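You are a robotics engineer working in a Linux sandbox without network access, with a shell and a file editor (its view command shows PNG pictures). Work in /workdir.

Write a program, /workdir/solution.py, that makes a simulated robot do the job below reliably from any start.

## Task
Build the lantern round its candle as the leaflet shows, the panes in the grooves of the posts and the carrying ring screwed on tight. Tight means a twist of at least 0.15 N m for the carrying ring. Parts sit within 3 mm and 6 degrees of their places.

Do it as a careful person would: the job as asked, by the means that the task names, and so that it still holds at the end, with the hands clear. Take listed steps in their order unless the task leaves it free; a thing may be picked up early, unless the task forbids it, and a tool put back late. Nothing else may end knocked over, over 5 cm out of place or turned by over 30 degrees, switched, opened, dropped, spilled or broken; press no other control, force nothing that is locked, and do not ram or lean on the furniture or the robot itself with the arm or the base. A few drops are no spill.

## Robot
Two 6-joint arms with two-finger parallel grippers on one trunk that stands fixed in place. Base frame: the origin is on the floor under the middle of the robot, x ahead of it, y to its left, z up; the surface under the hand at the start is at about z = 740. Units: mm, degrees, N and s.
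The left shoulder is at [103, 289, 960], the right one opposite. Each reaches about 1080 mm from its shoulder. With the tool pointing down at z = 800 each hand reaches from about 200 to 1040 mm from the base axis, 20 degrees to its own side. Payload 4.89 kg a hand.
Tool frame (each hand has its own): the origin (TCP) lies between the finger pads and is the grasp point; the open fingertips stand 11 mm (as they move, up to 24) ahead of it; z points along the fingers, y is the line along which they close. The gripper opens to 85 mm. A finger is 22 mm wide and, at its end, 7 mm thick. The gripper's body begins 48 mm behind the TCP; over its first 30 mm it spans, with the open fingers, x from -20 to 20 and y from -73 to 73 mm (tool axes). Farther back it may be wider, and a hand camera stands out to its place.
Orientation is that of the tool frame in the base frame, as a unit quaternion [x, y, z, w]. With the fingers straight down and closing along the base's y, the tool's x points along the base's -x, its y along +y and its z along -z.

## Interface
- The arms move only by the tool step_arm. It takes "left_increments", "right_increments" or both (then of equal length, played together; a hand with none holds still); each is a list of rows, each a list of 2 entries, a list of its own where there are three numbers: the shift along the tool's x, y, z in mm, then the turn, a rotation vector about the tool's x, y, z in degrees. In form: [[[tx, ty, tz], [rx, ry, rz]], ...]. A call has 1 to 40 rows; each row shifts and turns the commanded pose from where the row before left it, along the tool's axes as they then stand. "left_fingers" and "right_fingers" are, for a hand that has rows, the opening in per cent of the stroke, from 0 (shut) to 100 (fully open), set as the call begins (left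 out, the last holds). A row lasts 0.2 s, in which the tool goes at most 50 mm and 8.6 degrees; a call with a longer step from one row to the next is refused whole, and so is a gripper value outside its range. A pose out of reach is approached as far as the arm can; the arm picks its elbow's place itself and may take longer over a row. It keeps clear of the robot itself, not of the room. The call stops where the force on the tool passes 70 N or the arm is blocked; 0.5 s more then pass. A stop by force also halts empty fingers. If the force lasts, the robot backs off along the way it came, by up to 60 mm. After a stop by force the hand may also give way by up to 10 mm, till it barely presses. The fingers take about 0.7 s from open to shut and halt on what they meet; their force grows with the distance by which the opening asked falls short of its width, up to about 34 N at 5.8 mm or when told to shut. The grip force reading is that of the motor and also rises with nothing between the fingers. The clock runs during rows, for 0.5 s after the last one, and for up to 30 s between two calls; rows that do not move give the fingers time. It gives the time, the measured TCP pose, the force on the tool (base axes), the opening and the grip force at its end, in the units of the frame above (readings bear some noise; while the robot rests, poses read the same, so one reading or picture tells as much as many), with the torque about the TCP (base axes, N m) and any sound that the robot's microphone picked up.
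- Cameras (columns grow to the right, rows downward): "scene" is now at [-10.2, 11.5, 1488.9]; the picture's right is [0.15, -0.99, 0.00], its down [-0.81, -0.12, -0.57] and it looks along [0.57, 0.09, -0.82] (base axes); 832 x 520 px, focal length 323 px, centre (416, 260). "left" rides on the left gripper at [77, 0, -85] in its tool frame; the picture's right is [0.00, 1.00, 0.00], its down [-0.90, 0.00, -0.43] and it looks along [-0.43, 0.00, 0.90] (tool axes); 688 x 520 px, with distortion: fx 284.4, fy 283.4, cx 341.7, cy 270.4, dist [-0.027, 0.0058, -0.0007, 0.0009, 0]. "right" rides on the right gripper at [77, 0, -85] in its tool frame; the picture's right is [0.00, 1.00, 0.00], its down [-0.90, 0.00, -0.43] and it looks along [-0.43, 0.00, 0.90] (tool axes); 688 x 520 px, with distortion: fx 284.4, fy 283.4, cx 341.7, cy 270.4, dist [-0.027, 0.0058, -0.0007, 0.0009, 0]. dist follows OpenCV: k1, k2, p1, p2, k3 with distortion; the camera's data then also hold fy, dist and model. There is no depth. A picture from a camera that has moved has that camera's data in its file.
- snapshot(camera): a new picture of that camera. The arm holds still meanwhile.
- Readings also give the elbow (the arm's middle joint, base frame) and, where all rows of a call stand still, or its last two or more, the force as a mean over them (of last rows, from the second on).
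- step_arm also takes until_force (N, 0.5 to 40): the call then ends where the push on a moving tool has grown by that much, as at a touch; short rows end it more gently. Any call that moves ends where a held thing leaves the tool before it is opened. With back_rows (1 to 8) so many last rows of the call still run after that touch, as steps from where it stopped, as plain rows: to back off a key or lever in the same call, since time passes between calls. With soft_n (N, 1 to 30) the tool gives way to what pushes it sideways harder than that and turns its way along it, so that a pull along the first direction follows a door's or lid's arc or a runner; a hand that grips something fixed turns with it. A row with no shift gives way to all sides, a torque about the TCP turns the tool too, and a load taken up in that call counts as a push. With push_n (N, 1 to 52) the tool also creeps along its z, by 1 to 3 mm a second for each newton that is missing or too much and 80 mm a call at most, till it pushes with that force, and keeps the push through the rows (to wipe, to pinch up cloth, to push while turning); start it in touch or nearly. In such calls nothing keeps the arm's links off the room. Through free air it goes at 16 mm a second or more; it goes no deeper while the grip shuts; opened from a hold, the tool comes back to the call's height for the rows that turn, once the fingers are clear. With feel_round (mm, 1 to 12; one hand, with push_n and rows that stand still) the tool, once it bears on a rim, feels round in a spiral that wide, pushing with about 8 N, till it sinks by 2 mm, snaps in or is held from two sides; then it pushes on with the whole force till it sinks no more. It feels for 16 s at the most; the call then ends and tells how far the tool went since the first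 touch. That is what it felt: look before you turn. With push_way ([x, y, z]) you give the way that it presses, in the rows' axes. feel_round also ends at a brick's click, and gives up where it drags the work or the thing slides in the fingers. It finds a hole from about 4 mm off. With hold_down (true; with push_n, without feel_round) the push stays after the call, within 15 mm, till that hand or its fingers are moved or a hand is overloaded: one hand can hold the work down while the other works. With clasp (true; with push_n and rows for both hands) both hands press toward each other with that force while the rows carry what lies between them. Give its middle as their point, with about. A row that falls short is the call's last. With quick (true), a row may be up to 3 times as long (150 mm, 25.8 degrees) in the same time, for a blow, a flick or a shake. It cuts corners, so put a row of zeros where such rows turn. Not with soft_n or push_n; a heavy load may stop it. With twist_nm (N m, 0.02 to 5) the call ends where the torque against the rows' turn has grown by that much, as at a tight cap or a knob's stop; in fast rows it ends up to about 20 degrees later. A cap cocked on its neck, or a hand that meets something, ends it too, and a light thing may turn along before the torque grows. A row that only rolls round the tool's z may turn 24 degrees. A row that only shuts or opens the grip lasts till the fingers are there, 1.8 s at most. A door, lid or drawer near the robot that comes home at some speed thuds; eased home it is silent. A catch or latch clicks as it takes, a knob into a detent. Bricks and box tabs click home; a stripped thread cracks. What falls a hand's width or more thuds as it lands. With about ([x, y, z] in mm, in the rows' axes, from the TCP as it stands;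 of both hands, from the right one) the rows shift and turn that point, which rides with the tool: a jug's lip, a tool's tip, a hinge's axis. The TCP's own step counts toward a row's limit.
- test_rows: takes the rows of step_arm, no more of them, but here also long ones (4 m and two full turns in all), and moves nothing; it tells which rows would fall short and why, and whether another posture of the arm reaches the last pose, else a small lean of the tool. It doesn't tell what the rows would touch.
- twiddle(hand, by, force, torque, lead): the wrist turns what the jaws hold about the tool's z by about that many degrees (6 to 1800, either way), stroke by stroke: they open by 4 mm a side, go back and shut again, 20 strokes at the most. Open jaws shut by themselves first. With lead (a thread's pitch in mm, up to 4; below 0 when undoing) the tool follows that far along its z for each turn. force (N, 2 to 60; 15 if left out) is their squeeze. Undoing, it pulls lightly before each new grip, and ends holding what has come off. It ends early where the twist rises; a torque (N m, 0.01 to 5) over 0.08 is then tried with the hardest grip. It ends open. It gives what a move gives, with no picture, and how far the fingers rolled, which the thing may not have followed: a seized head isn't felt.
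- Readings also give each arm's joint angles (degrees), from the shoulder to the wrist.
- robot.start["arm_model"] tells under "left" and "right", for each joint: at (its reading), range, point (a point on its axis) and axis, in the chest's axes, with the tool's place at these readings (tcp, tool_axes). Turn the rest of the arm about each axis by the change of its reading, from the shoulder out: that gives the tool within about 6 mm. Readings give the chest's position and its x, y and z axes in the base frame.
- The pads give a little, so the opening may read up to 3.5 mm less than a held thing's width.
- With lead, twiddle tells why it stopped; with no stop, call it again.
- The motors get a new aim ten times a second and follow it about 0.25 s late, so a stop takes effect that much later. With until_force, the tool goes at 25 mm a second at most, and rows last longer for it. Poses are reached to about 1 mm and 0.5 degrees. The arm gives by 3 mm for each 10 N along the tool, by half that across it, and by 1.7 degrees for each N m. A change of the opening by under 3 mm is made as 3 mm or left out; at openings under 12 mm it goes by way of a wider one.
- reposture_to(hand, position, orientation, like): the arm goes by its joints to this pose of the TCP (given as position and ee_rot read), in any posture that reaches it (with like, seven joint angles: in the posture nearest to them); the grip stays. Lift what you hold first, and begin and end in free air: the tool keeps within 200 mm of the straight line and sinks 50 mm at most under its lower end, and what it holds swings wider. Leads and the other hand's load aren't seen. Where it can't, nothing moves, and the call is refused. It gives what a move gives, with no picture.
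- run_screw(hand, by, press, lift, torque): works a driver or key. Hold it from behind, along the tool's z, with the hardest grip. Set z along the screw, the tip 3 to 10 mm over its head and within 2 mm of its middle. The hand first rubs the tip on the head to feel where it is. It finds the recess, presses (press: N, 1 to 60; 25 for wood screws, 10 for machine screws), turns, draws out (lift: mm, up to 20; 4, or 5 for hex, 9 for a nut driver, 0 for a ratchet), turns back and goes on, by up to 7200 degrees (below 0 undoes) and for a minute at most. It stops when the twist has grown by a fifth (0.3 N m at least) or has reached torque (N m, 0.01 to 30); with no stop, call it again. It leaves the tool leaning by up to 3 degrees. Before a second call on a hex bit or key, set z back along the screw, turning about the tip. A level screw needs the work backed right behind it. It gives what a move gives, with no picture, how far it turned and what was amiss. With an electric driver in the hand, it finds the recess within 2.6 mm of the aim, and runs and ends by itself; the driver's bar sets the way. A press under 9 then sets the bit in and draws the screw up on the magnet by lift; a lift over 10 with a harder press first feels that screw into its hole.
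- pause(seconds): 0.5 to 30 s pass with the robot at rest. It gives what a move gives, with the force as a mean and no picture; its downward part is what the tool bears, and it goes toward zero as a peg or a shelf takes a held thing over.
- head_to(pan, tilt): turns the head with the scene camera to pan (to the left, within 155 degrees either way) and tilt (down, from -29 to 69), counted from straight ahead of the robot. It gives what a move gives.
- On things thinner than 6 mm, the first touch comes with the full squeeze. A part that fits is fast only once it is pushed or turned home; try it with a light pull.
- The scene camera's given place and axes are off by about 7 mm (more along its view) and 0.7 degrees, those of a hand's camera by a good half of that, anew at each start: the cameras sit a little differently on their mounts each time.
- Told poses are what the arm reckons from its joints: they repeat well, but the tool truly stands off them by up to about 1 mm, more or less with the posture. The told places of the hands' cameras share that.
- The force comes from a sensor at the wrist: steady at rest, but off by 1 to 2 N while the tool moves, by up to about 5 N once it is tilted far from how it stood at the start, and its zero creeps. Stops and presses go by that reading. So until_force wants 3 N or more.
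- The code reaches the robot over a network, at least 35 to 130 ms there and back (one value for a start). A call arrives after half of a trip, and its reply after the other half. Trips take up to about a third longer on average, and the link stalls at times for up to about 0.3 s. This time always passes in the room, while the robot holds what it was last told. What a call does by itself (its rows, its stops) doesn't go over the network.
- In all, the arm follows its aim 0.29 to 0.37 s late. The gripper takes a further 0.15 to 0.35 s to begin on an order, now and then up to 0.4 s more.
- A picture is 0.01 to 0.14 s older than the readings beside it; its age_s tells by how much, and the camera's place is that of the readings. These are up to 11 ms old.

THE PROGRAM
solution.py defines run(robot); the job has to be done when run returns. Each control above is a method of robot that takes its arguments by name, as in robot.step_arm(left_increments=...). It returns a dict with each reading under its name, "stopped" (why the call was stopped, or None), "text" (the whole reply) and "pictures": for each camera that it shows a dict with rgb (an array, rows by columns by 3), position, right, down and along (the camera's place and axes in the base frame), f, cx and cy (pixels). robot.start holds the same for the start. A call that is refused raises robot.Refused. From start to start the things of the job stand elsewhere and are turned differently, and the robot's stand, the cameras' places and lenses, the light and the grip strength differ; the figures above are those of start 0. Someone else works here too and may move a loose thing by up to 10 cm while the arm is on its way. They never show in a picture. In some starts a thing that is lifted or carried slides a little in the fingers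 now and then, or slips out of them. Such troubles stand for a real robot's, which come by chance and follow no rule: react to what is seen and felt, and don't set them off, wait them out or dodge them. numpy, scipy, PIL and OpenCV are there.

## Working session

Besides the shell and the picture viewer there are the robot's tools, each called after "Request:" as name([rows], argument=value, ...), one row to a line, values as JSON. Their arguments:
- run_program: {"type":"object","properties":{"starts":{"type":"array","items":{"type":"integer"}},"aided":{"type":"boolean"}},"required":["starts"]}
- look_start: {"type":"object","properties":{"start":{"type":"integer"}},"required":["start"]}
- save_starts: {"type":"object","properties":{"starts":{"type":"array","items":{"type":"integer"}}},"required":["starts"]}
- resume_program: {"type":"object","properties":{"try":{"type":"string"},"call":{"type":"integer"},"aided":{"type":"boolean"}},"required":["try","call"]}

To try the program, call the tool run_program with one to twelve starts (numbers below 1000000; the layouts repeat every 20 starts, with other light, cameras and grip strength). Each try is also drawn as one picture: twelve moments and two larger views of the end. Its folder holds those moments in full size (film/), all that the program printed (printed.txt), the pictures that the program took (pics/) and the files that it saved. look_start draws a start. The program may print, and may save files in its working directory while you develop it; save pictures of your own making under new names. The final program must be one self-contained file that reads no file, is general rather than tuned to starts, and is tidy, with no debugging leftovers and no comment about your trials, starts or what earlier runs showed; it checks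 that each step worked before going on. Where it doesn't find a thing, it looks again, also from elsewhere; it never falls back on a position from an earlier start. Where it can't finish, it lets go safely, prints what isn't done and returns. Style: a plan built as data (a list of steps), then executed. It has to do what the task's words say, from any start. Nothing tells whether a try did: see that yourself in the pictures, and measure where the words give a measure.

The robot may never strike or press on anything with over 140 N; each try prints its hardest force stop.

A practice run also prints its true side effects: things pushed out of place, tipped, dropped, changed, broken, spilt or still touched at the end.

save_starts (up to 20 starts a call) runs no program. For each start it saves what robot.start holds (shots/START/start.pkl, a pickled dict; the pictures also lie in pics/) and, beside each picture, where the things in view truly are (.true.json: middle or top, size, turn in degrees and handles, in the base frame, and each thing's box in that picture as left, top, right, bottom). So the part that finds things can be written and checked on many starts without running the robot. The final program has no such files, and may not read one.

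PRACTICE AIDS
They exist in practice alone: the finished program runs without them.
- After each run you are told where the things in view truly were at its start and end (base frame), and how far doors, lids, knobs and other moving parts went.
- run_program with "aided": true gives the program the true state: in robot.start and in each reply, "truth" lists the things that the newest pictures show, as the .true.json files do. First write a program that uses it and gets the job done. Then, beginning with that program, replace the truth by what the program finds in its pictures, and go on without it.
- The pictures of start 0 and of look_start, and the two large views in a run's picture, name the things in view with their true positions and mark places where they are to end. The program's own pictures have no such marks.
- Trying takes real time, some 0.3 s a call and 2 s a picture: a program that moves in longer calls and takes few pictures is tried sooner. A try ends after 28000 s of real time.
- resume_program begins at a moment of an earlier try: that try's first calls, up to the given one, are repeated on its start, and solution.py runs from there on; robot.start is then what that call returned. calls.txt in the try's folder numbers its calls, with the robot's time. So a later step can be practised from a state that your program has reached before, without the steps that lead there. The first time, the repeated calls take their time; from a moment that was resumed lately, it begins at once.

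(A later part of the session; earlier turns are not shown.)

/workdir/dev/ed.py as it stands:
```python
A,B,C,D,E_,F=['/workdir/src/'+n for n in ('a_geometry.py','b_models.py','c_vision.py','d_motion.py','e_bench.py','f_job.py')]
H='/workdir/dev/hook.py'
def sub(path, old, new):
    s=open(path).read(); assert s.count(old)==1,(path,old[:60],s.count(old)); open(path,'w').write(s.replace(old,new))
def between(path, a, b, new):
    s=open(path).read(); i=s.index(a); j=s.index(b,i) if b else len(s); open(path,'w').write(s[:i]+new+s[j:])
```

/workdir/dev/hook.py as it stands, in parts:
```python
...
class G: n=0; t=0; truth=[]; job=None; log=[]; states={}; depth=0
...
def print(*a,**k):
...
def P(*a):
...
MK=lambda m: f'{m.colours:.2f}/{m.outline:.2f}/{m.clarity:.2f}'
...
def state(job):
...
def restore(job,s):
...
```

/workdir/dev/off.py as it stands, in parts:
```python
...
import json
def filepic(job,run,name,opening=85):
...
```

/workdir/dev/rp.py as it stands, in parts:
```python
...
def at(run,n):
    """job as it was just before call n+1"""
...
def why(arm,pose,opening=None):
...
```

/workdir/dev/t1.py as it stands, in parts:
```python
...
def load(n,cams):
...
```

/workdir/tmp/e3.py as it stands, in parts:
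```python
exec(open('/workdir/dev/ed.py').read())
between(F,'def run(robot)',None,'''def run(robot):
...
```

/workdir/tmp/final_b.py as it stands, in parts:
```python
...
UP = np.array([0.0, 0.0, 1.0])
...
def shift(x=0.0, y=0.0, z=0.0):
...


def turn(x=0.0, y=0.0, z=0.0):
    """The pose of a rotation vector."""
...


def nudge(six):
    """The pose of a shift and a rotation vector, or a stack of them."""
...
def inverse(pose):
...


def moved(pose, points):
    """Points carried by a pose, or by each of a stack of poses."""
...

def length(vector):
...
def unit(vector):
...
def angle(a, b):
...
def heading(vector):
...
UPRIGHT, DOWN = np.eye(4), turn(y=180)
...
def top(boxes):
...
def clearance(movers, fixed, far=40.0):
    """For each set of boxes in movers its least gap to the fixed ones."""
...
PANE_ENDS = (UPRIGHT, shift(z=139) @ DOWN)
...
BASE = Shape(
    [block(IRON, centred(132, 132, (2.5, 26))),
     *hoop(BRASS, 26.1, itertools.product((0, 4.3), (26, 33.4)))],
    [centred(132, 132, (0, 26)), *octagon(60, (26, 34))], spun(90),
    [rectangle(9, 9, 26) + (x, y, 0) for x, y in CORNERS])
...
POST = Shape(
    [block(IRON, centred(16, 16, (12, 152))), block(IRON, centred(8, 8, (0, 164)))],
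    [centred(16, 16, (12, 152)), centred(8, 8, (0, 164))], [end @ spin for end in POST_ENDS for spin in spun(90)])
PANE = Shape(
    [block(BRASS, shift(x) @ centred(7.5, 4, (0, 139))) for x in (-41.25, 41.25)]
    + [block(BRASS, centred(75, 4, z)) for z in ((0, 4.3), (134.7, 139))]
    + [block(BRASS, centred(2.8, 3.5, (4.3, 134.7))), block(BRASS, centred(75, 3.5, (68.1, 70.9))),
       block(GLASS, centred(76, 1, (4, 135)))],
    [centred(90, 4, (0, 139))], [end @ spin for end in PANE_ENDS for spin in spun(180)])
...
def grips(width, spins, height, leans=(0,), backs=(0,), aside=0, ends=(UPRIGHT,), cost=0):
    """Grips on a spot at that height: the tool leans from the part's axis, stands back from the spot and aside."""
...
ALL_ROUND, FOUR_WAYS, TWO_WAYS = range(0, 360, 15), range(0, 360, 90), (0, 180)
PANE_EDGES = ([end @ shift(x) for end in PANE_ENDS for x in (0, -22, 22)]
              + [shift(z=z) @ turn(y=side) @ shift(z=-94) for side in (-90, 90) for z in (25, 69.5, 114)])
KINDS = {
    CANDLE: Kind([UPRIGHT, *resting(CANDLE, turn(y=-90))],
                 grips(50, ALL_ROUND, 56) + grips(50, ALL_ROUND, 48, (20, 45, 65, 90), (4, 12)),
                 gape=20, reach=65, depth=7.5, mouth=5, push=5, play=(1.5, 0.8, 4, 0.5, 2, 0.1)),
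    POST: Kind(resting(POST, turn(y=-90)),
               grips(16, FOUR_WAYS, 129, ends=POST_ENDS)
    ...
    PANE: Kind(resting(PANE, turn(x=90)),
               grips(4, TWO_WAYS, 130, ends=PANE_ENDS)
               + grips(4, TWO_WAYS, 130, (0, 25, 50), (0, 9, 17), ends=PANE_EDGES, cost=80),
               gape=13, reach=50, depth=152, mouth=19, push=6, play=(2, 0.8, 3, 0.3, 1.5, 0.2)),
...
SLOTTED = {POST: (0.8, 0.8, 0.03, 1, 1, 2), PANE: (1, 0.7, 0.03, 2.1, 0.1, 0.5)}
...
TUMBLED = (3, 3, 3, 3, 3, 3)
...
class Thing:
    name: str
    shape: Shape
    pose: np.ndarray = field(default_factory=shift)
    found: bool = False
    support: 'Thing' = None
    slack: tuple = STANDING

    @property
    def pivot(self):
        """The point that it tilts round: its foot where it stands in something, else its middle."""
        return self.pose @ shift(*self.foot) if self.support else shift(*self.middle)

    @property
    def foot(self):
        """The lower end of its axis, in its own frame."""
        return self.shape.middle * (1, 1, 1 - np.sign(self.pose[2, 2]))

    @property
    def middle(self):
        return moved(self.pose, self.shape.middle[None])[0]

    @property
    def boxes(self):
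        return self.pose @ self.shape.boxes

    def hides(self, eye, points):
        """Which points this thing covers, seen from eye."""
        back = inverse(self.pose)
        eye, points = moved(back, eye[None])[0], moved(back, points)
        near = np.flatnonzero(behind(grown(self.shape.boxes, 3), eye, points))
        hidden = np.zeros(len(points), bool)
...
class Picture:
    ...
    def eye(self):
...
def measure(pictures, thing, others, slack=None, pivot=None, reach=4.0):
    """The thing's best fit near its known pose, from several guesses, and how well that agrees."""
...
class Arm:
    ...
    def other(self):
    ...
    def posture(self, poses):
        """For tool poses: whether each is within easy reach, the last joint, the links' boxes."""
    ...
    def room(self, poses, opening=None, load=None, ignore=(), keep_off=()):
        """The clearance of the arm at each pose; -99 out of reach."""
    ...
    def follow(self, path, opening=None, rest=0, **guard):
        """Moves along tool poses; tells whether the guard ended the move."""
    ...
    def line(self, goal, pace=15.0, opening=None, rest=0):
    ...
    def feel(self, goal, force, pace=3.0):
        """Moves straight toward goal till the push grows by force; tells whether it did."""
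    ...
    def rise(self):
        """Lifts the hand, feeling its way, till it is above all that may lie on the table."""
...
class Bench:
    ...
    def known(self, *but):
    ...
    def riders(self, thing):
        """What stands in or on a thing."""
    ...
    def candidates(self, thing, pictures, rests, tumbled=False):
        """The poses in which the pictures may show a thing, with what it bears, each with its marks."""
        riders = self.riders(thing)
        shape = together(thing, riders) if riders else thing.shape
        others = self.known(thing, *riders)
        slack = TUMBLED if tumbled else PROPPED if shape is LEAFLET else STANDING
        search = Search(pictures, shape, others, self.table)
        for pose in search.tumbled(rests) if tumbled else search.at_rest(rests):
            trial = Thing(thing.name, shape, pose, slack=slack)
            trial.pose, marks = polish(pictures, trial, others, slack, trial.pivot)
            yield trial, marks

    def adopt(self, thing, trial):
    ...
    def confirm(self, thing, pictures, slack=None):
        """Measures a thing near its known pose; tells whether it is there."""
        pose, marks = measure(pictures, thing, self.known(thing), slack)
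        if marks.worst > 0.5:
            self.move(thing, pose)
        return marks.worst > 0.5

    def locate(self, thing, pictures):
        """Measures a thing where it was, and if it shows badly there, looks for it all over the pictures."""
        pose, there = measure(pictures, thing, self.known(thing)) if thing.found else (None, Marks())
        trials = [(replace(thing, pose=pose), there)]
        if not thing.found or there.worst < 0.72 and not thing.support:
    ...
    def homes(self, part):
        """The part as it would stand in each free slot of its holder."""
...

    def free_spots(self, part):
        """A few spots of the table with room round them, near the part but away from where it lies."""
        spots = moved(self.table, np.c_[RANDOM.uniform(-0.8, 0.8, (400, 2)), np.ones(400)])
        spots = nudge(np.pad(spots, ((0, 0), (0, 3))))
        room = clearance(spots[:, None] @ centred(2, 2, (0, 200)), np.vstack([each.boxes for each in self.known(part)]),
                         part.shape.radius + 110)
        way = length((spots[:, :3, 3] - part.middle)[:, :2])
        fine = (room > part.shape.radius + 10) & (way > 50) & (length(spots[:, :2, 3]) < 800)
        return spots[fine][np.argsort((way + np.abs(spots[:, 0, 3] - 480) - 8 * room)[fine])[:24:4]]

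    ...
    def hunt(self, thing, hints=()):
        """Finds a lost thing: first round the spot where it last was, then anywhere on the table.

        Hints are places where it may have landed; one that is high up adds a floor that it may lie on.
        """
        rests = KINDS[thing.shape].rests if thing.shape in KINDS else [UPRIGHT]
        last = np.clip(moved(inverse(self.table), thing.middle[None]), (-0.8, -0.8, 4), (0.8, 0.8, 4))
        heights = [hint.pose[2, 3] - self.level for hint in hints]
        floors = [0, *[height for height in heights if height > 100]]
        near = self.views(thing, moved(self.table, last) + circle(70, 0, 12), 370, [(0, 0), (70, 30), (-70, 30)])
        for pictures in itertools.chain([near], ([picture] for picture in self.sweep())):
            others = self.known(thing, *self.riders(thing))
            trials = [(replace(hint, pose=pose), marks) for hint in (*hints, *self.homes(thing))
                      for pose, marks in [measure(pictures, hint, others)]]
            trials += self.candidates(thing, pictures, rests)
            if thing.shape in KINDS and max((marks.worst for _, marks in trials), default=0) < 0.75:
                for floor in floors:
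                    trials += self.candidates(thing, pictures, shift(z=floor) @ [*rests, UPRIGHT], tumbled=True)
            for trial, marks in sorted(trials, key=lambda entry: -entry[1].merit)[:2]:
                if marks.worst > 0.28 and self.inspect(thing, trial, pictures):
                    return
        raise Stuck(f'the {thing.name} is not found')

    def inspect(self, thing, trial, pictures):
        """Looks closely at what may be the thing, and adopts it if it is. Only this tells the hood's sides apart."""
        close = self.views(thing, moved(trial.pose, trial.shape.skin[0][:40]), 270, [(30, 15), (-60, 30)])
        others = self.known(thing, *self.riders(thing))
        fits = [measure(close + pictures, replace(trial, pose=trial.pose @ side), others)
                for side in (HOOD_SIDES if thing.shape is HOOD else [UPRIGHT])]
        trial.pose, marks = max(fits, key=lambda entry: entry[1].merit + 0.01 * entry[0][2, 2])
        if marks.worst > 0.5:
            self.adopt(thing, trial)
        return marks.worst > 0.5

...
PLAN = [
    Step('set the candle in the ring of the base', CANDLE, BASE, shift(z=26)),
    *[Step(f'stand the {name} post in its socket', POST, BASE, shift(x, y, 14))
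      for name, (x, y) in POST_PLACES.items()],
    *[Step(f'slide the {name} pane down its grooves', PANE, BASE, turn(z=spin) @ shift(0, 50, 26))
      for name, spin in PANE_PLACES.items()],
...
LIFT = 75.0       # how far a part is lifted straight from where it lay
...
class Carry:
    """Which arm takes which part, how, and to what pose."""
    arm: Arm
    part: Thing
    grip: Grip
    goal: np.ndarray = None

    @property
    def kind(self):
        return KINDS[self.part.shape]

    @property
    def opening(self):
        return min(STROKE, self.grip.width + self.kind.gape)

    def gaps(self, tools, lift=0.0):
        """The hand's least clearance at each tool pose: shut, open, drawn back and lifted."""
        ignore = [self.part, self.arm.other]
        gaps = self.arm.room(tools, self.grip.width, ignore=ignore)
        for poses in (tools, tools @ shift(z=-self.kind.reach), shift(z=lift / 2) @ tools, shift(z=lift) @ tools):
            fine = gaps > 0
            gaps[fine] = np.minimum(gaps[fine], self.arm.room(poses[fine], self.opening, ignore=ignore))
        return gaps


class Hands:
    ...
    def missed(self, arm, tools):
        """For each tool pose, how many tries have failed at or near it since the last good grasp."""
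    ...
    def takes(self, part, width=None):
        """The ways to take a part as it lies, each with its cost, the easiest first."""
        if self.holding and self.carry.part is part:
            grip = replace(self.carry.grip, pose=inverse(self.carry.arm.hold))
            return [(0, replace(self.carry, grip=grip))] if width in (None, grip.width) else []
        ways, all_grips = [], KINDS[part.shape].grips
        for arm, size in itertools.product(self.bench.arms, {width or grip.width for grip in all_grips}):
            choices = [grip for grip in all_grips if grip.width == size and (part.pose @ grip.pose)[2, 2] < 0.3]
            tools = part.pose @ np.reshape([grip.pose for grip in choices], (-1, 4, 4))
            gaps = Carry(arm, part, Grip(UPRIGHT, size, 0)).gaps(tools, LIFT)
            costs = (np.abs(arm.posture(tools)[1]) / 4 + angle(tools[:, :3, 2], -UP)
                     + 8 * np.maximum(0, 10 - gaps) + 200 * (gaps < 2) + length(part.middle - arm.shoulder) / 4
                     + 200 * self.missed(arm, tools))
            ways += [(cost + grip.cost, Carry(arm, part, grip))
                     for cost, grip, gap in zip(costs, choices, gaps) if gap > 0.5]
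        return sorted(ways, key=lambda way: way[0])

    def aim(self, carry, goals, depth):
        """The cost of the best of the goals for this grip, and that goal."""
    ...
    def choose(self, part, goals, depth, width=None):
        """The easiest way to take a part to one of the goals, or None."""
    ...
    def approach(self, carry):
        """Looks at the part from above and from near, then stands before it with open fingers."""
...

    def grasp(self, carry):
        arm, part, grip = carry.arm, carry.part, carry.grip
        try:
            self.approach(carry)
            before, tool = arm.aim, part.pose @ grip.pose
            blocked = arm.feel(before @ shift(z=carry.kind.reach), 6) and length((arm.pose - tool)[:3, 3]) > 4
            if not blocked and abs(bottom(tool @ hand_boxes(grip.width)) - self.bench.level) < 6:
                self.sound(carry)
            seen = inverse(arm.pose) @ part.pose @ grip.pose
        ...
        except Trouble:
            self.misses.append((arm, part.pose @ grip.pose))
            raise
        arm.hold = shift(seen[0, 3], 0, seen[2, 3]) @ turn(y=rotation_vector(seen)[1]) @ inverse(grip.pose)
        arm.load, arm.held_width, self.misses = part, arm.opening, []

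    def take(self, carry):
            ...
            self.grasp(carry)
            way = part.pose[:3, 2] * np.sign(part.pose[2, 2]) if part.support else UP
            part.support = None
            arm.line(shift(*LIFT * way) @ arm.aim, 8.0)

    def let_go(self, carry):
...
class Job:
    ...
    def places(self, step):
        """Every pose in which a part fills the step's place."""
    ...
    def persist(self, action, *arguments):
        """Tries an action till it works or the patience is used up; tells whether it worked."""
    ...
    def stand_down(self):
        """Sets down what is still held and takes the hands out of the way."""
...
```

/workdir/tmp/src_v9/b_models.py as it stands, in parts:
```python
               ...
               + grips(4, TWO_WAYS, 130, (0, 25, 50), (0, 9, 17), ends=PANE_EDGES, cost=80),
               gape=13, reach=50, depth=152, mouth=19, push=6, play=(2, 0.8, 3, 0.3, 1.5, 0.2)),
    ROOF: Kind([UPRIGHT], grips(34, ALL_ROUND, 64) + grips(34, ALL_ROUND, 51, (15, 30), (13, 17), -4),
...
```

View /workdir/tmp/a.png

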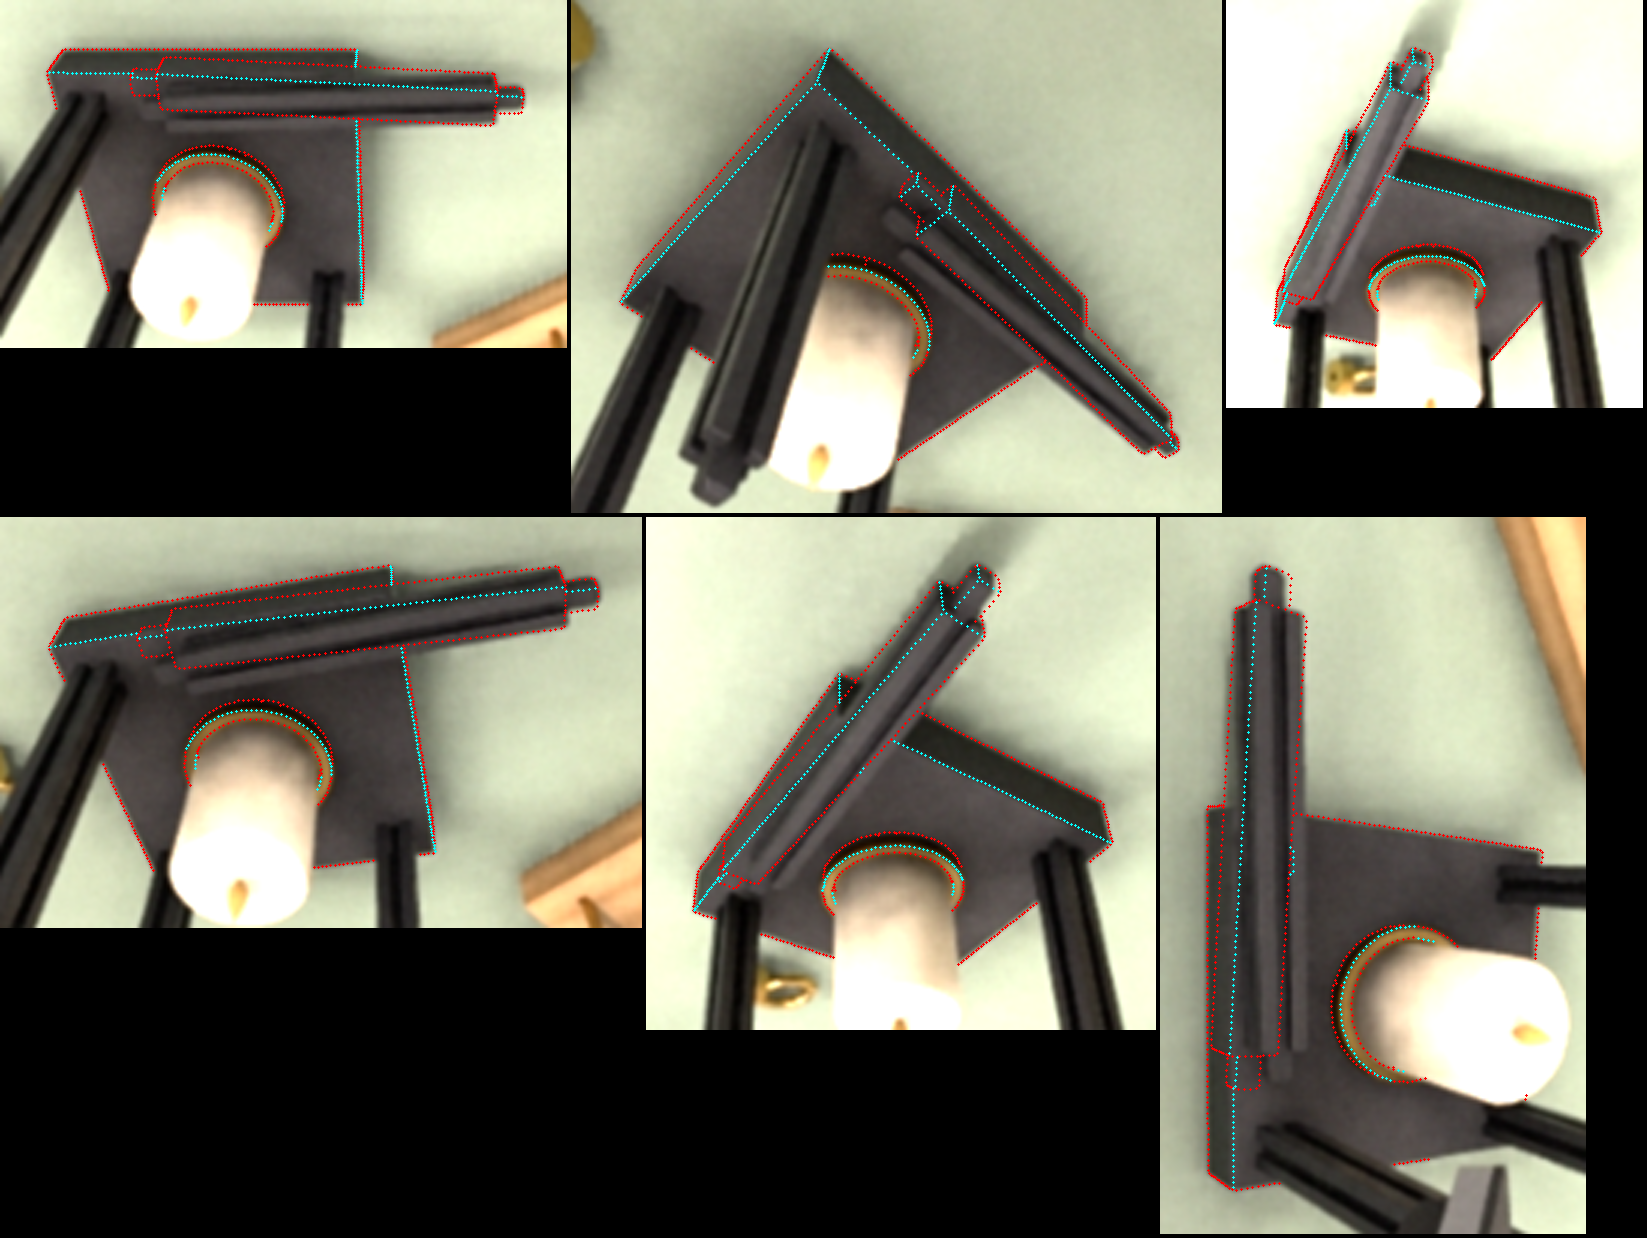

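```bash
cd /workdir; cat > tmp/e.py <<'E'
exec(open('/workdir/dev/ed.py').read())
sub(C,'''    @property
    def boxes(self):
        return self.pose @ self.shape.boxes
''','''    @property
    def boxes(self):
        return self.pose @ self.shape.boxes

    @property
    def lean(self):
        """The rotation vector that has tipped its axis off the plumb line."""
        axis = self.pose[:3, 2] * np.sign(self.pose[2, 2])
        return unit(np.cross(UP, axis)) * angle(UP, axis)

    @property
    def rising(self):
        """Its poses as it is tipped upright on its foot."""
        foot = shift(*moved(self.pose, self.foot[None])[0])
        return foot @ nudge(np.linspace(0, np.r_[0, 0, 0, -self.lean], 12)) @ inverse(foot) @ self.pose
''')
sub(E_,'''            trial = Thing(thing.name, shape, pose, slack=slack)
''','''            face_down = turn(z=heading(pose[2])) if shape is POST and abs(pose[2, 2]) < 0.9 else UPRIGHT
            trial = Thing(thing.name, shape, pose @ face_down, slack=slack)
''')
sub(E_,'''    def free_spots(self, part):''','''    def leanings(self, part):
        """A pane as it would stand beside a free slot of its holder, leaning on the next pane."""
        for home, side, off in itertools.product(self.homes(part) if part.shape is PANE else (), (1, -1), (-5, 6)):
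            pose = home.pose @ shift(0, side * off, 16.5) @ turn(x=-side * heading((123, 40 - off)))
            if any(clearance(pose @ PANE.boxes, other.boxes) < 8 for other in self.riders(home.support) if other.found):
                yield Thing(part.name, PANE, pose, slack=TUMBLED)

    def free_spots(self, part):''')
sub(E_,'''            trials = [(replace(hint, pose=pose), marks) for hint in (*hints, *self.homes(thing))
                      for pose, marks in [measure(pictures, hint, others)]]
            trials += self.candidates(thing, pictures, rests)
            if thing.shape in KINDS and max((marks.worst for _, marks in trials), default=0) < 0.75:
                for floor in floors:
                    trials += self.candidates(thing, pictures, shift(z=floor) @ [*rests, UPRIGHT], tumbled=True)
            for trial, marks in sorted(trials, key=lambda entry: -entry[1].merit)[:2]:
''','''            trials = [(replace(hint, pose=pose), marks) for hint in (*hints, *self.homes(thing), *self.leanings(thing))
                      for pose, marks in [measure(pictures, hint, others)]]
            trials += self.candidates(thing, pictures, rests)
            if thing.shape in KINDS and max((marks.worst for _, marks in trials), default=0) < 0.75:
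                trials += self.candidates(thing, pictures, shift(z=top(BASE.boxes[0])) @ rests)
                for floor in floors:
                    trials += self.candidates(thing, pictures, shift(z=floor) @ [*rests, UPRIGHT], tumbled=True)
            trials.sort(key=lambda entry: -entry[1].merit * self.likelihood(entry[0], others))
            for trial, marks in trials[:2]:
''')
sub(E_,'''    def inspect(self, thing, trial, pictures):''','''    def likelihood(self, trial, others):
        """How likely a thing is to lie so: rather level than aslant, and hardly afloat or sunk in something."""
        gap = clearance(trial.boxes, np.vstack([self.table[None], *[other.boxes for other in others]]))
        return (0.92 if trial.slack is TUMBLED else 1) * (1 if trial.support or -8 < gap < 5 else 0.7)

    def inspect(self, thing, trial, pictures):''')
sub(F,'''    goal: np.ndarray = None

    @property
    def kind''','''    goal: np.ndarray = None
    rim: float = 0.0     # for a part that is first tipped upright: how far behind the grip the fingers do that

    @property
    def kind''')
sub(F,'''        return sorted(ways, key=lambda way: way[0])

    def aim(''','''        return sorted([*ways, *self.tippings(part)], key=lambda way: way[0])

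    def tippings(self, part):
        """The ways to take a leaning pane whose rim stands free, each with its cost."""
        leans = part.shape is PANE and not part.support and 5 < length(part.lean) < 35
        for arm, grip in itertools.product(self.bench.arms, PANE_TOPS if leans else ()):
            carry, tools = Carry(arm, part, grip), part.rising @ grip.pose
            if tools[-1, 2, 2] < 0 and carry.gaps(tools[-1:], LIFT)[0] > 2:
                rims = [rim for rim in range(18, 31)
                        if arm.room(tools @ shift(z=-rim), carry.opening, ignore=[part, arm.other]).min() > 1.5]
                if rims:
                    cost = 200 + abs(arm.posture(tools[0])[1]) / 4 + 200 * self.missed(arm, tools[:1])[0]
                    yield cost, replace(carry, rim=rims[0])

    def aim(''')
sub(F,'''    def grasp(self, carry):
        arm, part, grip = carry.arm, carry.part, carry.grip
        try:
            self.approach(carry)
            before, tool = arm.aim, part.pose @ grip.pose
            blocked = arm.feel(before @ shift(z=carry.kind.reach), 6) and length((arm.pose - tool)[:3, 3]) > 4
''','''    def tip_upright(self, carry):
        """Sets the open fingers astride the rim of a leaning part, and tips it upright on its foot with them."""
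        arm, part = carry.arm, carry.part
        tools = part.rising @ carry.grip.pose @ shift(z=-carry.rim)
        arm.line(tools[0], 4.0)
        part.pose = part.rising[-1]
        arm.follow(tools[1:], rest=1)

    def grasp(self, carry):
        arm, part, grip = carry.arm, carry.part, carry.grip
        try:
            self.approach(carry)
            if carry.rim:
                self.tip_upright(carry)
            before, tool = arm.aim, part.pose @ grip.pose
            blocked = (arm.feel(before @ shift(z=carry.rim or carry.kind.reach), 6)
                       and length((arm.pose - tool)[:3, 3]) > 4)
''')
sub(F,'''            self.misses.append((arm, part.pose @ grip.pose))
            raise
''','''            self.misses.append((arm, part.pose @ grip.pose))
            if not self.holding and not part.support and (carry.rim or len(self.misses) > 1):
                part.found = False
            raise
''')
sub(F,'''            way = part.pose[:3, 2] * np.sign(part.pose[2, 2]) if part.support else UP
            part.support = None
            arm.line(shift(*LIFT * way) @ arm.aim, 8.0)
''','''            if part.support and length(part.lean) > 1:
                arm.line(part.rising[-1] @ inverse(part.pose) @ arm.aim)
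            part.support = None
            arm.line(shift(z=LIFT) @ arm.aim, 8.0)
''')
sub(B,'''PANE_EDGES = (''','''PANE_TOPS = grips(4, TWO_WAYS, 130, ends=PANE_ENDS)
PANE_EDGES = (''')
sub(B,'''               grips(4, TWO_WAYS, 130, ends=PANE_ENDS)
               + grips(4, TWO_WAYS, 130, (0, 25, 50)''','''               PANE_TOPS + grips(4, TWO_WAYS, 130, (0, 25, 50)''')
E
python3 tmp/e.py
cat > tmp/q.py <<'E'
exec(open('/workdir/dev/off.py').read())
for run,n,R,names,close in (('050_start130',198,'049_start130',('262_left','264_left','266_left'),('269_left','271_left')),('050_start134',154,'049_start134',('219_left','221_left','223_left'),('226_left','228_left'))):
    job=at(run,n); b=job.bench
    a=b.arms[0]; pane=a.load; print(pane and pane.name)
    pane.found=False; pane.support=None; a.load=None
    near=[filepic(job,R,n) for n in names]; close=[filepic(job,R,n) for n in close]
    t0=time.time(); others=b.known(pane)
    T=[(replace(h,pose=p),m) for h in (*b.homes(pane),*b.leanings(pane)) for p,m in [measure(near,h,others)]]
    for t,m in T: print(MK(m),t.middle,t.lean,b.likelihood(t,others),time.time()-t0)
    t,m=max(T,key=lambda e:e[1].merit)
    t.pose,m=measure(near+close,t,others); print('insp',MK(m),t.middle,t.lean)
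    b.adopt(pane,t)
    for c,k in job.hands.takes(pane)[:6]: print(round(c),k.arm.name,k.rim,k.grip.cost)
    c=job.hands.choose(pane,job.places(PLAN[len(job.placed)]),152); print(c and (c.arm.name,c.rim))
E
python3 tmp/q.py
```

```text
pane
0.04/0.16/0.08 [631.4 109.3 817.9] [-6.1  1.8  0. ] 1 18.847997665405273
0.11/0.33/0.29 [646.8 155.3 816.6] [-12.1   3.5   0. ] 1 18.84859323501587
0.13/0.33/0.28 [658.  191.6 817.9] [-6.   1.7  0. ] 1 18.849003314971924
0.59/0.59/0.41 [660.2 213.  834. ] [-22.1   8.    0. ] 0.644 18.849337339401245
0.71/0.80/0.55 [663.5 216.1 830.7] [-19.1   5.7   0. ] 0.644 18.849671602249146
insp 0.77/0.80/0.56 [662.8 216.5 831.5] [-19.2   5.6   0. ]
205 left 23 0
('left', 23)
pane
0.11/0.32/0.17 [570.4 254.5 818.1] [-1.1  0.   0. ] 1 3.1106393337249756
0.89/0.85/0.66 [569.4 278.2 824.2] [-22.9   1.1   0. ] 0.644 3.1114349365234375
0.88/0.85/0.66 [569.4 278.1 824.2] [-22.8   0.9   0. ] 0.644 3.1120996475219727
insp 0.91/0.85/0.68 [569.4 278.3 824. ] [-22.9   1.2   0. ]
None
```

```bash
cd /workdir; cat > tmp/q.py <<'E'
exec(open('/workdir/dev/off.py').read())
for run,n,R,names,close in (('050_start134',154,'049_start134',('219_left','221_left','223_left'),('226_left','228_left')),):
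    job=at(run,n); b=job.bench
    a=b.arms[0]; pane=a.load; print(pane and pane.name)
    pane.found=False; pane.support=None; a.load=None
    near=[filepic(job,R,n) for n in names]; close=[filepic(job,R,n) for n in close]
    others=b.known(pane)
    t=list(b.leanings(pane))[0]
    t.pose,m=measure(near+close,t,others); print('insp',MK(m),t.middle,t.lean)
    print([(o.name,round(clearance(t.boxes,o.boxes),1),o.lean.round(1)) for o in others if clearance(t.boxes,o.boxes)<30], clearance(t.boxes,b.table[None]))
    b.adopt(pane,t)
    pickle.dump(state(job),open('tmp/s134.pkl','wb'))
    a.load=pane; a.hold=np.eye(4); a.carried=lambda:None
    b.arms[1].aim=b.arms[1].parking[0]
    for g in KINDS[PANE].grips:
        tool=pane.pose@g.pose
        if tool[2,2]<0.3 and g.pose[2,3]<60 and a.posture(tool)[0]:
            print(g.pose[:3,3].round(),tool[:3,2].round(1),tool[:3,0].round(1),why(a,tool,17)[10:])
E
python3 tmp/q.py
```

```text
pane
insp 0.91/0.85/0.68 [569.4 278.3 824. ] [-22.8   1.1   0. ]
[('pane holder', np.float64(-5.9), array([ 0., -0.,  0.])), ('pane', np.float64(-10.5), array([ 0., -0.,  0.]))] 18.142837876734234
[36.  0. 25.] [-0.9 -0.1 -0.4] [-0.4  0.4  0.8] roll 22 gap -6.5 box 6 pane holder
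[44.  0. 29.] [-0.9 -0.1 -0.4] [-0.4  0.4  0.8] roll 22 gap -3.1 box 6 pane holder
[51.  0. 32.] [-0.9 -0.1 -0.4] [-0.4  0.4  0.8] roll 22 gap -0.1 box 6 pane holder
[36.  0. 25.] [-0.7 -0.3 -0.7] [-0.8  0.3  0.6] roll 19 gap -21.1 box 15 pane
[42.  0. 32.] [-0.7 -0.3 -0.7] [-0.8  0.3  0.6] roll 19 gap -12.1 box 15 pane
[47.  0. 38.] [-0.7 -0.3 -0.7] [-0.8  0.3  0.6] roll 19 gap -4.1 box 15 pane
[36.  0. 25.] [-0.9 -0.1 -0.4] [ 0.4 -0.4 -0.8] roll -158 gap -24.4 box 15 table
[44.  0. 29.] [-0.9 -0.1 -0.4] [ 0.4 -0.4 -0.8] roll -158 gap -21.0 box 15 table
[51.  0. 32.] [-0.9 -0.1 -0.4] [ 0.4 -0.4 -0.8] roll -158 gap -17.9 box 15 table
[36.  0. 25.] [-0.7 -0.3 -0.7] [ 0.8 -0.3 -0.6] roll -161 gap -11.5 box 9 pane holder
[42.  0. 32.] [-0.7 -0.3 -0.7] [ 0.8 -0.3 -0.6] roll -161 gap -5.2 box 9 pane holder
[47.  0. 38.] [-0.7 -0.3 -0.7] [ 0.8 -0.3 -0.6] roll -161 gap 0.4 box 9 pane holder
```

```bash
cd /workdir; cat > tmp/e.py <<'E'
exec(open('/workdir/dev/ed.py').read())
sub(B,"for z in (25, 69.5, 114)])","for z in (25, 45, 69.5, 94, 114)])")
sub(E_,"-8 < gap < 5","-12 < gap < 5")
sub(E_,'''        if marks.worst > 0.5:
            self.adopt(thing, trial)
        return marks.worst > 0.5

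    def sweep''','''        if marks.worst > 0.5:
            self.adopt(thing, trial)
            for other in others:
                if other.slack is SLOTTED.get(other.shape) and clearance(thing.boxes, other.boxes) < 50:
                    self.confirm(other, close + pictures)
        return marks.worst > 0.5

    def sweep''')
E
python3 tmp/e.py
cat > tmp/q.py <<'E'
exec(open('/workdir/dev/off.py').read())
for run,n,R,names,close in (('050_start130',198,'049_start130',('262_left','264_left','266_left'),('269_left','271_left')),('050_start134',154,'049_start134',('219_left','221_left','223_left'),('226_left','228_left'))):
    job=at(run,n); b=job.bench
    a=b.arms[0]; pane=a.load
    pane.found=False; pane.support=None; a.load=None
    near=[filepic(job,R,n) for n in names]; close=[filepic(job,R,n) for n in close]
    others=b.known(pane)
    t=list(b.leanings(pane))[1]
    t.pose,m=measure(near,t,others)
    b.views=lambda *a: close
    print(b.inspect(pane,t,near),pane.middle,pane.lean)
    print([(o.name,round(clearance(t.boxes,o.boxes),1),o.lean.round(1)) for o in others if clearance(t.boxes,o.boxes)<30], clearance(t.boxes,b.table[None]))
    t0=time.time()
    for c,k in job.hands.takes(pane)[:6]: print(round(c),k.arm.name,k.rim,k.grip.cost,k.grip.pose[:3,3],k.gaps((pane.pose@k.grip.pose)[None],LIFT))
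    c=job.hands.choose(pane,job.places(PLAN[len(job.placed)]),152); print(c and (c.arm.name,c.rim),time.time()-t0)
E
python3 tmp/q.py
```

```text
True [662.8 216.5 831.5] [-19.2   5.6   0. ]
[('pane holder', np.float64(0.6), array([-0., -0.,  0.])), ('pane', np.float64(-11.5), array([-0., -0.,  0.]))] 24.646560514294933
205 left 23 0 [  0.   0. 130.] [-7.5]
('left', 23) 0.3552424907684326
True [569.4 278.3 824. ] [-22.9   1.2   0. ]
[('pane holder', np.float64(-5.9), array([ 0., -0.,  0.])), ('pane', np.float64(-10.5), array([ 0., -0.,  0.]))] 18.151784591195195
None 0.36809468269348145
```

```bash
cd /workdir; sed -i 's/other.slack is SLOTTED.get(other.shape) and/other.support in self.holders.values() and/; s/trial.slack is TUMBLED/trial.slack == TUMBLED/' src/e_bench.py; python3 tmp/q.py
```

```text
True [662.8 216.5 831.5] [-19.2   5.6   0. ]
[('pane holder', np.float64(0.6), array([-0., -0.,  0.])), ('pane', np.float64(-0.9), array([-5. ,  1.4,  0. ]))] 24.646560514294933
205 left 26 0 [  0.   0. 130.] [-8.3]
('left', 26) 0.5089404582977295
True [569.4 278.3 824. ] [-22.9   1.2   0. ]
[('pane holder', np.float64(-5.9), array([ 0., -0.,  0.])), ('pane', np.float64(0.1), array([-5. ,  0.1,  0. ]))] 18.151784591195195
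506 left 0.0 238 [44.2  0.  48.8] [2.8]
None 0.6481277942657471
```

```bash
cd /workdir; sed -i 's/gape=13, reach=50, depth=152/gape=10, reach=50, depth=152/' src/b_models.py; python3 tmp/q.py
cat > tmp/res.py <<'E'
def dev_run(robot):
    t=robot.start['time_s']
    run,n={322:('050_start133',131),431:('050_start134',154),517:('050_start130',198)}[int(t)]
    now=dict(robot.start)
    log,states=pickle.load(open(f'/workdir/runs/{run}/log.pkl','rb'))
    robot.start={**log[0][2],**now}
    job=Job(robot); restore(job,states[n])
    for a in job.bench.arms:
        if a.load: a.load.found=False; a.load.support=None; a.load.pose=a.pose@a.hold; a.load=None
        a.aim=a.pose
    G.loud=1
    for a in job.bench.arms: a.rise()
    step=PLAN[len(job.placed)]
    P('## done',job.persist(job.do,step))
    job.stand_down()
E
dev/build.sh tmp/res.py
```

```text
True [662.8 216.5 831.5] [-19.2   5.6   0. ]
[('pane holder', np.float64(0.6), array([-0., -0.,  0.])), ('pane', np.float64(-0.9), array([-5. ,  1.4,  0. ]))] 24.646560514294933
205 left 26 0 [  0.   0. 130.] [-8.3]
('left', 26) 0.5906627178192139
True [569.4 278.3 824. ] [-22.9   1.2   0. ]
[('pane holder', np.float64(-5.9), array([ 0., -0.,  0.])), ('pane', np.float64(0.1), array([-5. ,  0.1,  0. ]))] 18.151784591195195
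494 left 0.0 238 [44.2  0.  48.8] [4.2]
None 0.604658842086792
2241 solution.py
```

Request:
resume_program(try="049_start134", call=182, aided=true)

```text
start 134: the program ran to its end; ended at 585 s after 51 calls; force stops 0; side effects: none; picture: runs/051_start134/film.png
truly, at the start (base frame, mm): battery candle middle [575.0, -81.0, 784.0], turned -49.0 degrees; corner post middle [356.0, 298.0, 838.0], turned -90.0 degrees; corner post middle [356.0, 250.0, 838.0], turned -90.0 degrees; corner post middle [357.0, 202.0, 838.0], turned -90.0 degrees; corner post middle [357.0, 154.0, 838.0], turned -90.0 degrees; framed pane middle [572.0, 384.0, 818.0], turned -1.0 degrees; framed pane middle [571.0, 346.0, 818.0], turned -1.0 degrees; framed pane middle [570.0, 296.0, 818.0], turned -1.0 degrees; framed pane middle [569.0, 258.0, 818.0], turned -1.0 degrees; lantern roof middle [524.0, -209.0, 778.0], turned 101.0 degrees; vent hood middle [354.0, -247.0, 745.0], turned -144.0 degrees; carrying ring middle [456.0, -380.0, 748.0], turned -99.0 degrees; pane holder middle [571.0, 321.0, 752.0], turned -91.0 degrees; leaflet middle [789.0, -183.0, 873.0], turned -106.0 degrees; lantern base middle [540.0, 50.0, 757.0], turned -90.0 degrees; post holder middle [357.0, 226.0, 754.0], turned -90.0 degrees
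truly, at the end (base frame, mm): battery candle middle [540.0, 49.0, 811.0], turned -42.0 degrees; corner post middle [490.0, 100.0, 836.0], turned -90.0 degrees; corner post middle [590.0, 100.0, 836.0], turned 90.0 degrees; corner post middle [490.0, -1.0, 836.0], turned 0.0 degrees; corner post middle [590.0, -1.0, 836.0], turned 0.0 degrees; framed pane middle [572.0, 383.0, 818.0], turned -1.0 degrees; framed pane middle [571.0, 346.0, 818.0], turned -1.0 degrees; framed pane middle [570.0, 304.0, 818.0], turned -1.0 degrees; framed pane middle [540.0, 0.0, 836.0], turned 0.0 degrees; lantern roof middle [524.0, -209.0, 778.0], turned 101.0 degrees; vent hood middle [354.0, -247.0, 745.0], turned -144.0 degrees; carrying ring middle [456.0, -380.0, 748.0], turned -99.0 degrees
[  0     0] == slide the right pane down its grooves
[  0     0] hunt pane from [569.6 260.8 909. ]
[ 10   452] ## hunted pane 0.92/0.96/0.82 [569.5 278.2 824. ] z.z=0.92 in None true [570.0, 280.0, 824.0] tilt 22 d=[-0.5 -1.8  0. ]
[ 10   452] ## hand over pane
[ 10   452] take left pane cost 238 tool tilt 67
[ 12   466] sight 0.91/0.93/0.73 [572.1 279.8 824.6] tilt 22.4 true [570.0, 280.0, 824.0] tilt 22 d=[ 2.1 -0.2  0.6]
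[ 12   466] !! travel: Trouble the left arm finds no clear way
[ 13   474] == slide the right pane down its grooves
[ 13   474] ## hand over pane
[ 13   474] take left pane cost 130 tool tilt 67
[ 15   477] sight 0.83/0.96/0.56 [571.6 279.1 825.1] tilt 22.6 true [570.0, 280.0, 824.0] tilt 22 d=[ 1.6 -0.9  1.1]
[ 15   477]  cand post holder 1p tumbled=False 0.72/0.78/0.62 [356. 226. 755.] 1.00 | 0.67/0.79/0.62 [356. 226. 755.] 1.00
[ 15   477] locate carrying ring True 1p [ 459.8 -377.2  748.8] z.z=-0.22 true [456.0, -380.0, 748.0] tilt 102 d=[3.8 2.8 0.8]
[ 17   486] sight 0.89/0.89/0.67 [573.2 278.7 824. ] tilt 22.7 true [570.0, 280.0, 824.0] tilt 22 d=[ 3.2 -1.3 -0. ]
[ 21   494] held 4.0 F 40.1 [-0.1  0.   0.4  0.   0.   0. ]
[ 24   502] in hand seen [ 0.8  0.1  3.4 -0.   0.8 -0.2] used [0.4 0.1 2.7] ag 0.97/0.93/0.70 true [399.0, 80.0, 1154.0] tilt 4 d=[ 0.8  1.  -0.4]
[ 24   502] take right pane cost 0 tool tilt 5
[ 26   508] sight 0.72/0.93/0.62 [ 397.9   79.7 1155.6] tilt 4.3 true [399.0, 80.0, 1154.0] tilt 4 d=[-1.1 -0.3  1.6]
[ 26   508]  cand roof 1p tumbled=False 0.99/0.62/0.51 [ 522. -209.  779.] 1.00 | 0.99/0.62/0.51 [ 522. -209.  779.] 1.00
[ 28   518] sight 0.75/0.93/0.71 [ 399.6   80.8 1152.2] tilt 4.7 true [399.0, 80.0, 1154.0] tilt 4 d=[ 0.6  0.8 -1.8]
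[ 32   531] held 4.0 F 40.3 [ 0.2  0.   0.9  0.  -0.1  0. ]
[ 39   552] in hand seen [ 2.4 -0.7 -3.2 -0.   1.   0.1] used [ 1.6 -0.5 -3.2] ag 0.92/0.96/0.86 true [539.0, -31.0, 1029.0] tilt 1 d=[ 0.2 -0.3  0.9]
[ 41   559] feel free z 1052.8 left 1.5 F [-0.5  0.2  0.5]
[ 44   566] feel free z 1028.2 left 1.1 F [-0.7  0.1  0.6]
[ 45   573] feel touch z 895.4 left 35.3 F [-1.1  0.7  1.2]
[ 49   576] check True 0.86/0.98/0.79 free 0.85/0.98/0.81 true [540.0, 0.0, 836.0] tilt 0 d=[-0.4 -1.   0. ]
[ 49   576] ## done True
[ 51   585] end; placed 6 real 271 cpu 38
```

Request:
resume_program(try="049_start130", call=222, aided=true)

```text
start 130: the program ran to its end; ended at 633 s after 36 calls; force stops 0; side effects: none; picture: runs/052_start130/film.png
truly, at the start (base frame, mm): battery candle middle [338.0, -487.0, 784.0], turned -93.0 degrees; corner post middle [433.0, 304.0, 838.0], turned -110.0 degrees; corner post middle [417.0, 259.0, 838.0], turned -110.0 degrees; corner post middle [400.0, 214.0, 838.0], turned -110.0 degrees; corner post middle [384.0, 169.0, 838.0], turned -110.0 degrees; framed pane middle [668.0, 226.0, 818.0], turned -16.0 degrees; framed pane middle [657.0, 189.0, 818.0], turned -16.0 degrees; framed pane middle [643.0, 142.0, 818.0], turned -16.0 degrees; framed pane middle [632.0, 105.0, 818.0], turned -16.0 degrees; lantern roof middle [399.0, -244.0, 778.0], turned -86.0 degrees; vent hood middle [466.0, -464.0, 745.0], turned -23.0 degrees; carrying ring middle [327.0, 75.0, 748.0], turned 105.0 degrees; leaflet middle [793.0, -356.0, 873.0], turned -110.0 degrees; pane holder middle [650.0, 165.0, 752.0], turned -106.0 degrees; lantern base middle [490.0, -50.0, 757.0], turned -90.0 degrees; post holder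 middle [409.0, 236.0, 754.0], turned -110.0 degrees
truly, at the end (base frame, mm): battery candle middle [489.0, -50.0, 811.0], turned -53.0 degrees; corner post middle [440.0, 0.0, 836.0], turned -90.0 degrees; corner post middle [540.0, 0.0, 836.0], turned -179.0 degrees; corner post middle [440.0, -100.0, 836.0], turned 180.0 degrees; corner post middle [540.0, -100.0, 836.0], turned -180.0 degrees; framed pane middle [670.0, 234.0, 818.0], turned -16.0 degrees; framed pane middle [439.0, -49.0, 836.0], turned -90.0 degrees; framed pane middle [540.0, -51.0, 836.0], turned -90.0 degrees; framed pane middle [489.0, -101.0, 836.0], turned 0.0 degrees; lantern roof middle [399.0, -244.0, 778.0], turned -86.0 degrees; vent hood middle [466.0, -464.0, 745.0], turned -23.0 degrees; carrying ring middle [327.0, 75.0, 748.0], turned 105.0 degrees
[  0     0] == slide the near pane down its grooves
[  0     0] hunt pane from [655.9 192.2 909.5]
[ 10   560] ## hunted pane 0.93/0.74/0.54 [663.1 216.6 831.2] z.z=0.94 in None true [664.0, 217.0, 830.0] tilt 20 d=[-0.9 -0.4  1.2]
[ 12   572] take left pane cost 0 tool tilt 20
[ 14   575] sight 0.98/0.79/0.41 [663.2 217.  831. ] tilt 19.7 true [664.0, 217.0, 830.0] tilt 20 d=[-0.8  0.   1. ]
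[ 16   578] sight 0.98/0.88/0.46 [662.7 218.  832.6] tilt 19.6 true [664.0, 217.0, 830.0] tilt 20 d=[-1.3  1.   2.6]
[ 21   589] held 3.9 F 25.9 [-0.8  0.   0.   0.  -0.1  0. ]
[ 25   599] in hand seen [-3.1 -1.1  1.5 -0.   0.1 -0.2] used [-2.4 -0.8  1.5] ag 0.76/0.60/0.53 true [408.0, -51.0, 1026.0] tilt 0 d=[-1.2 -1.7  1. ]
[ 27   606] feel free z 1058.0 left 1.1 F [-0.2 -0.3 -0.2]
[ 29   612] feel free z 1031.8 left 0.9 F [-0.2 -0.3 -0.1]
[ 30   618] feel touch z 899.3 left 34.9 F [-0.3  0.1  2.1]
[ 34   622] check True 0.82/0.98/0.66 free 0.81/0.98/0.71 true [439.0, -49.0, 836.0] tilt 0 d=[-0.  -1.5  0.3]
[ 34   622] ## done True
[ 36   633] end; placed 8 real 207 cpu 55
```

Request:
resume_program(try="049_start133", call=134, aided=true)

```text
start 133: the program ran to its end; ended at 576 s after 71 calls; force stops 0; side effects: none; picture: runs/053_start133/film.png
truly, at the start (base frame, mm): battery candle middle [379.0, 60.0, 784.0], turned 56.0 degrees; corner post middle [401.0, 403.0, 838.0], turned -98.0 degrees; corner post middle [394.0, 355.0, 838.0], turned -98.0 degrees; corner post middle [388.0, 308.0, 838.0], turned -98.0 degrees; corner post middle [381.0, 260.0, 838.0], turned -98.0 degrees; framed pane middle [617.0, 365.0, 818.0], turned 34.0 degrees; framed pane middle [638.0, 333.0, 818.0], turned 34.0 degrees; framed pane middle [665.0, 292.0, 818.0], turned 34.0 degrees; framed pane middle [686.0, 260.0, 818.0], turned 34.0 degrees; lantern roof middle [508.0, -294.0, 778.0], turned 18.0 degrees; vent hood middle [369.0, -44.0, 745.0], turned -137.0 degrees; carrying ring middle [552.0, -33.0, 748.0], turned 78.0 degrees; pane holder middle [651.0, 312.0, 752.0], turned -56.0 degrees; post holder middle [391.0, 331.0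, 754.0], turned -98.0 degrees; lantern base middle [540.0, 100.0, 757.0], turned -90.0 degrees; leaflet middle [854.0, -188.0, 873.0], turned -102.0 degrees
truly, at the end (base frame, mm): battery candle middle [541.0, 99.0, 811.0], turned 49.0 degrees; corner post middle [490.0, 150.0, 836.0], turned 90.0 degrees; corner post middle [590.0, 150.0, 836.0], turned -180.0 degrees; corner post middle [490.0, 49.0, 836.0], turned 180.0 degrees; corner post middle [590.0, 49.0, 836.0], turned 180.0 degrees; framed pane middle [617.0, 365.0, 818.0], turned 34.0 degrees; framed pane middle [638.0, 333.0, 818.0], turned 34.0 degrees; framed pane middle [665.0, 292.0, 818.0], turned 34.0 degrees; framed pane middle [686.0, 260.0, 818.0], turned 34.0 degrees; lantern roof middle [508.0, -294.0, 778.0], turned 18.0 degrees; vent hood middle [369.0, -44.0, 745.0], turned -137.0 degrees; carrying ring middle [552.0, -33.0, 748.0], turned 78.0 degrees; post holder middle [391.0, 331.0, 754.0], turned -98.0 degrees
-292.  779.] 1.00 | 0.94/0.70/0.57 [ 508. -292.  779.] 1.00
[ 17   406]  cand post 2p tumbled=False 0.73/0.30/0.23 [ 721. -515.  775.] -0.00 | 0.93/0.29/0.16 [495. 156. 775.] -0.00
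[ 17   406] locate post False 2p [480.3 155.9 774.6] z.z=-0.00 true [484.0, 156.0, 774.0] tilt 90 d=[-3.7 -0.1  0.6]
[ 17   406] !! sight: Trouble the post is not where it was seen
[ 18   417] == stand the near left post in its socket
[ 18   417] hunt post from [480.3 155.9 774.6]
[ 25   435]  cand post 3p tumbled=False 0.81/0.73/0.50 [490. 158. 749.] 0.00 | 0.59/0.37/0.26 [490. 191. 749.] 0.00
[ 25   435]  cand post 3p tumbled=False 0.98/0.59/0.41 [483. 154. 775.] -0.00 | 0.81/0.09/0.03 [236. 221. 775.] -0.00
[ 25   435]  cand post 3p tumbled=True 0.98/0.51/0.36 [481. 154. 783.] 0.13 | 0.94/0.47/0.31 [480. 163. 786.] 0.35
[ 29   467] ## hunted post 0.91/0.89/0.70 [483.4 154.4 774.6] z.z=0.00 in None true [484.0, 156.0, 774.0] tilt 90 d=[-0.6 -1.6  0.6]
[ 31   483] take left post cost 90 tool tilt 45
[ 33   487] sight 0.99/0.84/0.54 [483.2 154.5 774.6] tilt 90.0 true [484.0, 156.0, 774.0] tilt 90 d=[-0.8 -1.5  0.6]
[ 35   494]  cand post 2p tumbled=False 0.98/0.71/0.44 [483. 154. 775.] 0.00 | 0.91/0.33/0.20 [977. -12. 775.] 0.00
[ 35   494] sight 0.98/0.71/0.45 [483.1 154.4 774.6] tilt 90.0 true [484.0, 156.0, 774.0] tilt 90 d=[-0.9 -1.6  0.6]
[ 38   506] held 16.0 F 23.9 [-0.2 -0.  -0.3 -0.  -0.2 -0. ]
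[ 42   516] in hand seen [ 0.1 -2.9  0.6  0.1 -0.   0. ] used [-0.  -2.1  0.5] ag 0.97/0.78/0.62 true [490.0, 179.0, 889.0] tilt 180 d=[ 0.8  2.  -1.2]
[ 44   522] feel free z 906.5 left 0.6 F [-2.4  0.4  2. ]
[ 46   525] feel touch z 896.9 left 4.5 F [-2.6 -0.1  3. ]
[ 47   527] miss (0, 0)
[ 50   529] in hand seen [ 0.6  0.1 -1.   0.2  0.1  0. ] used [ 0.8  0.  -0.8] ag 0.91/0.87/0.71 true [489.0, 177.0, 890.0] tilt 180 d=[ 0.7 -0.6  0.4]
[ 52   536] feel free z 904.7 left 0.5 F [-2.5 -0.6  1.8]
[ 54   540] feel touch z 896.9 left 6.0 F [-2.5 -0.2  2.9]
[ 55   542] miss (0, 1.5)
[ 58   544] in hand seen [ 0.7  0.2 -0.9  0.2  0.1  0. ] used [ 0.8  0.  -0.8] ag 0.91/0.86/0.71 true [490.0, 179.0, 888.0] tilt 180 d=[ 0.5 -0.1  0.6]
[ 60   550] feel free z 905.3 left 1.0 F [-2.1 -0.2  1.5]
[ 64   556] feel free z 891.7 left 0.9 F [-2.5 -0.7  1.6]
[ 65   558] feel touch z 885.0 left 34.1 F [-1.9 -0.1  2.4]
[ 69   562] check True 0.97/0.66/0.50 free 0.95/0.74/0.65 true [490.0, 150.0, 836.0] tilt 180 d=[-0.1 -0.9  0.7]
[ 69   562] ## done True
[ 71   576] end; placed 5 real 386 cpu 98
```

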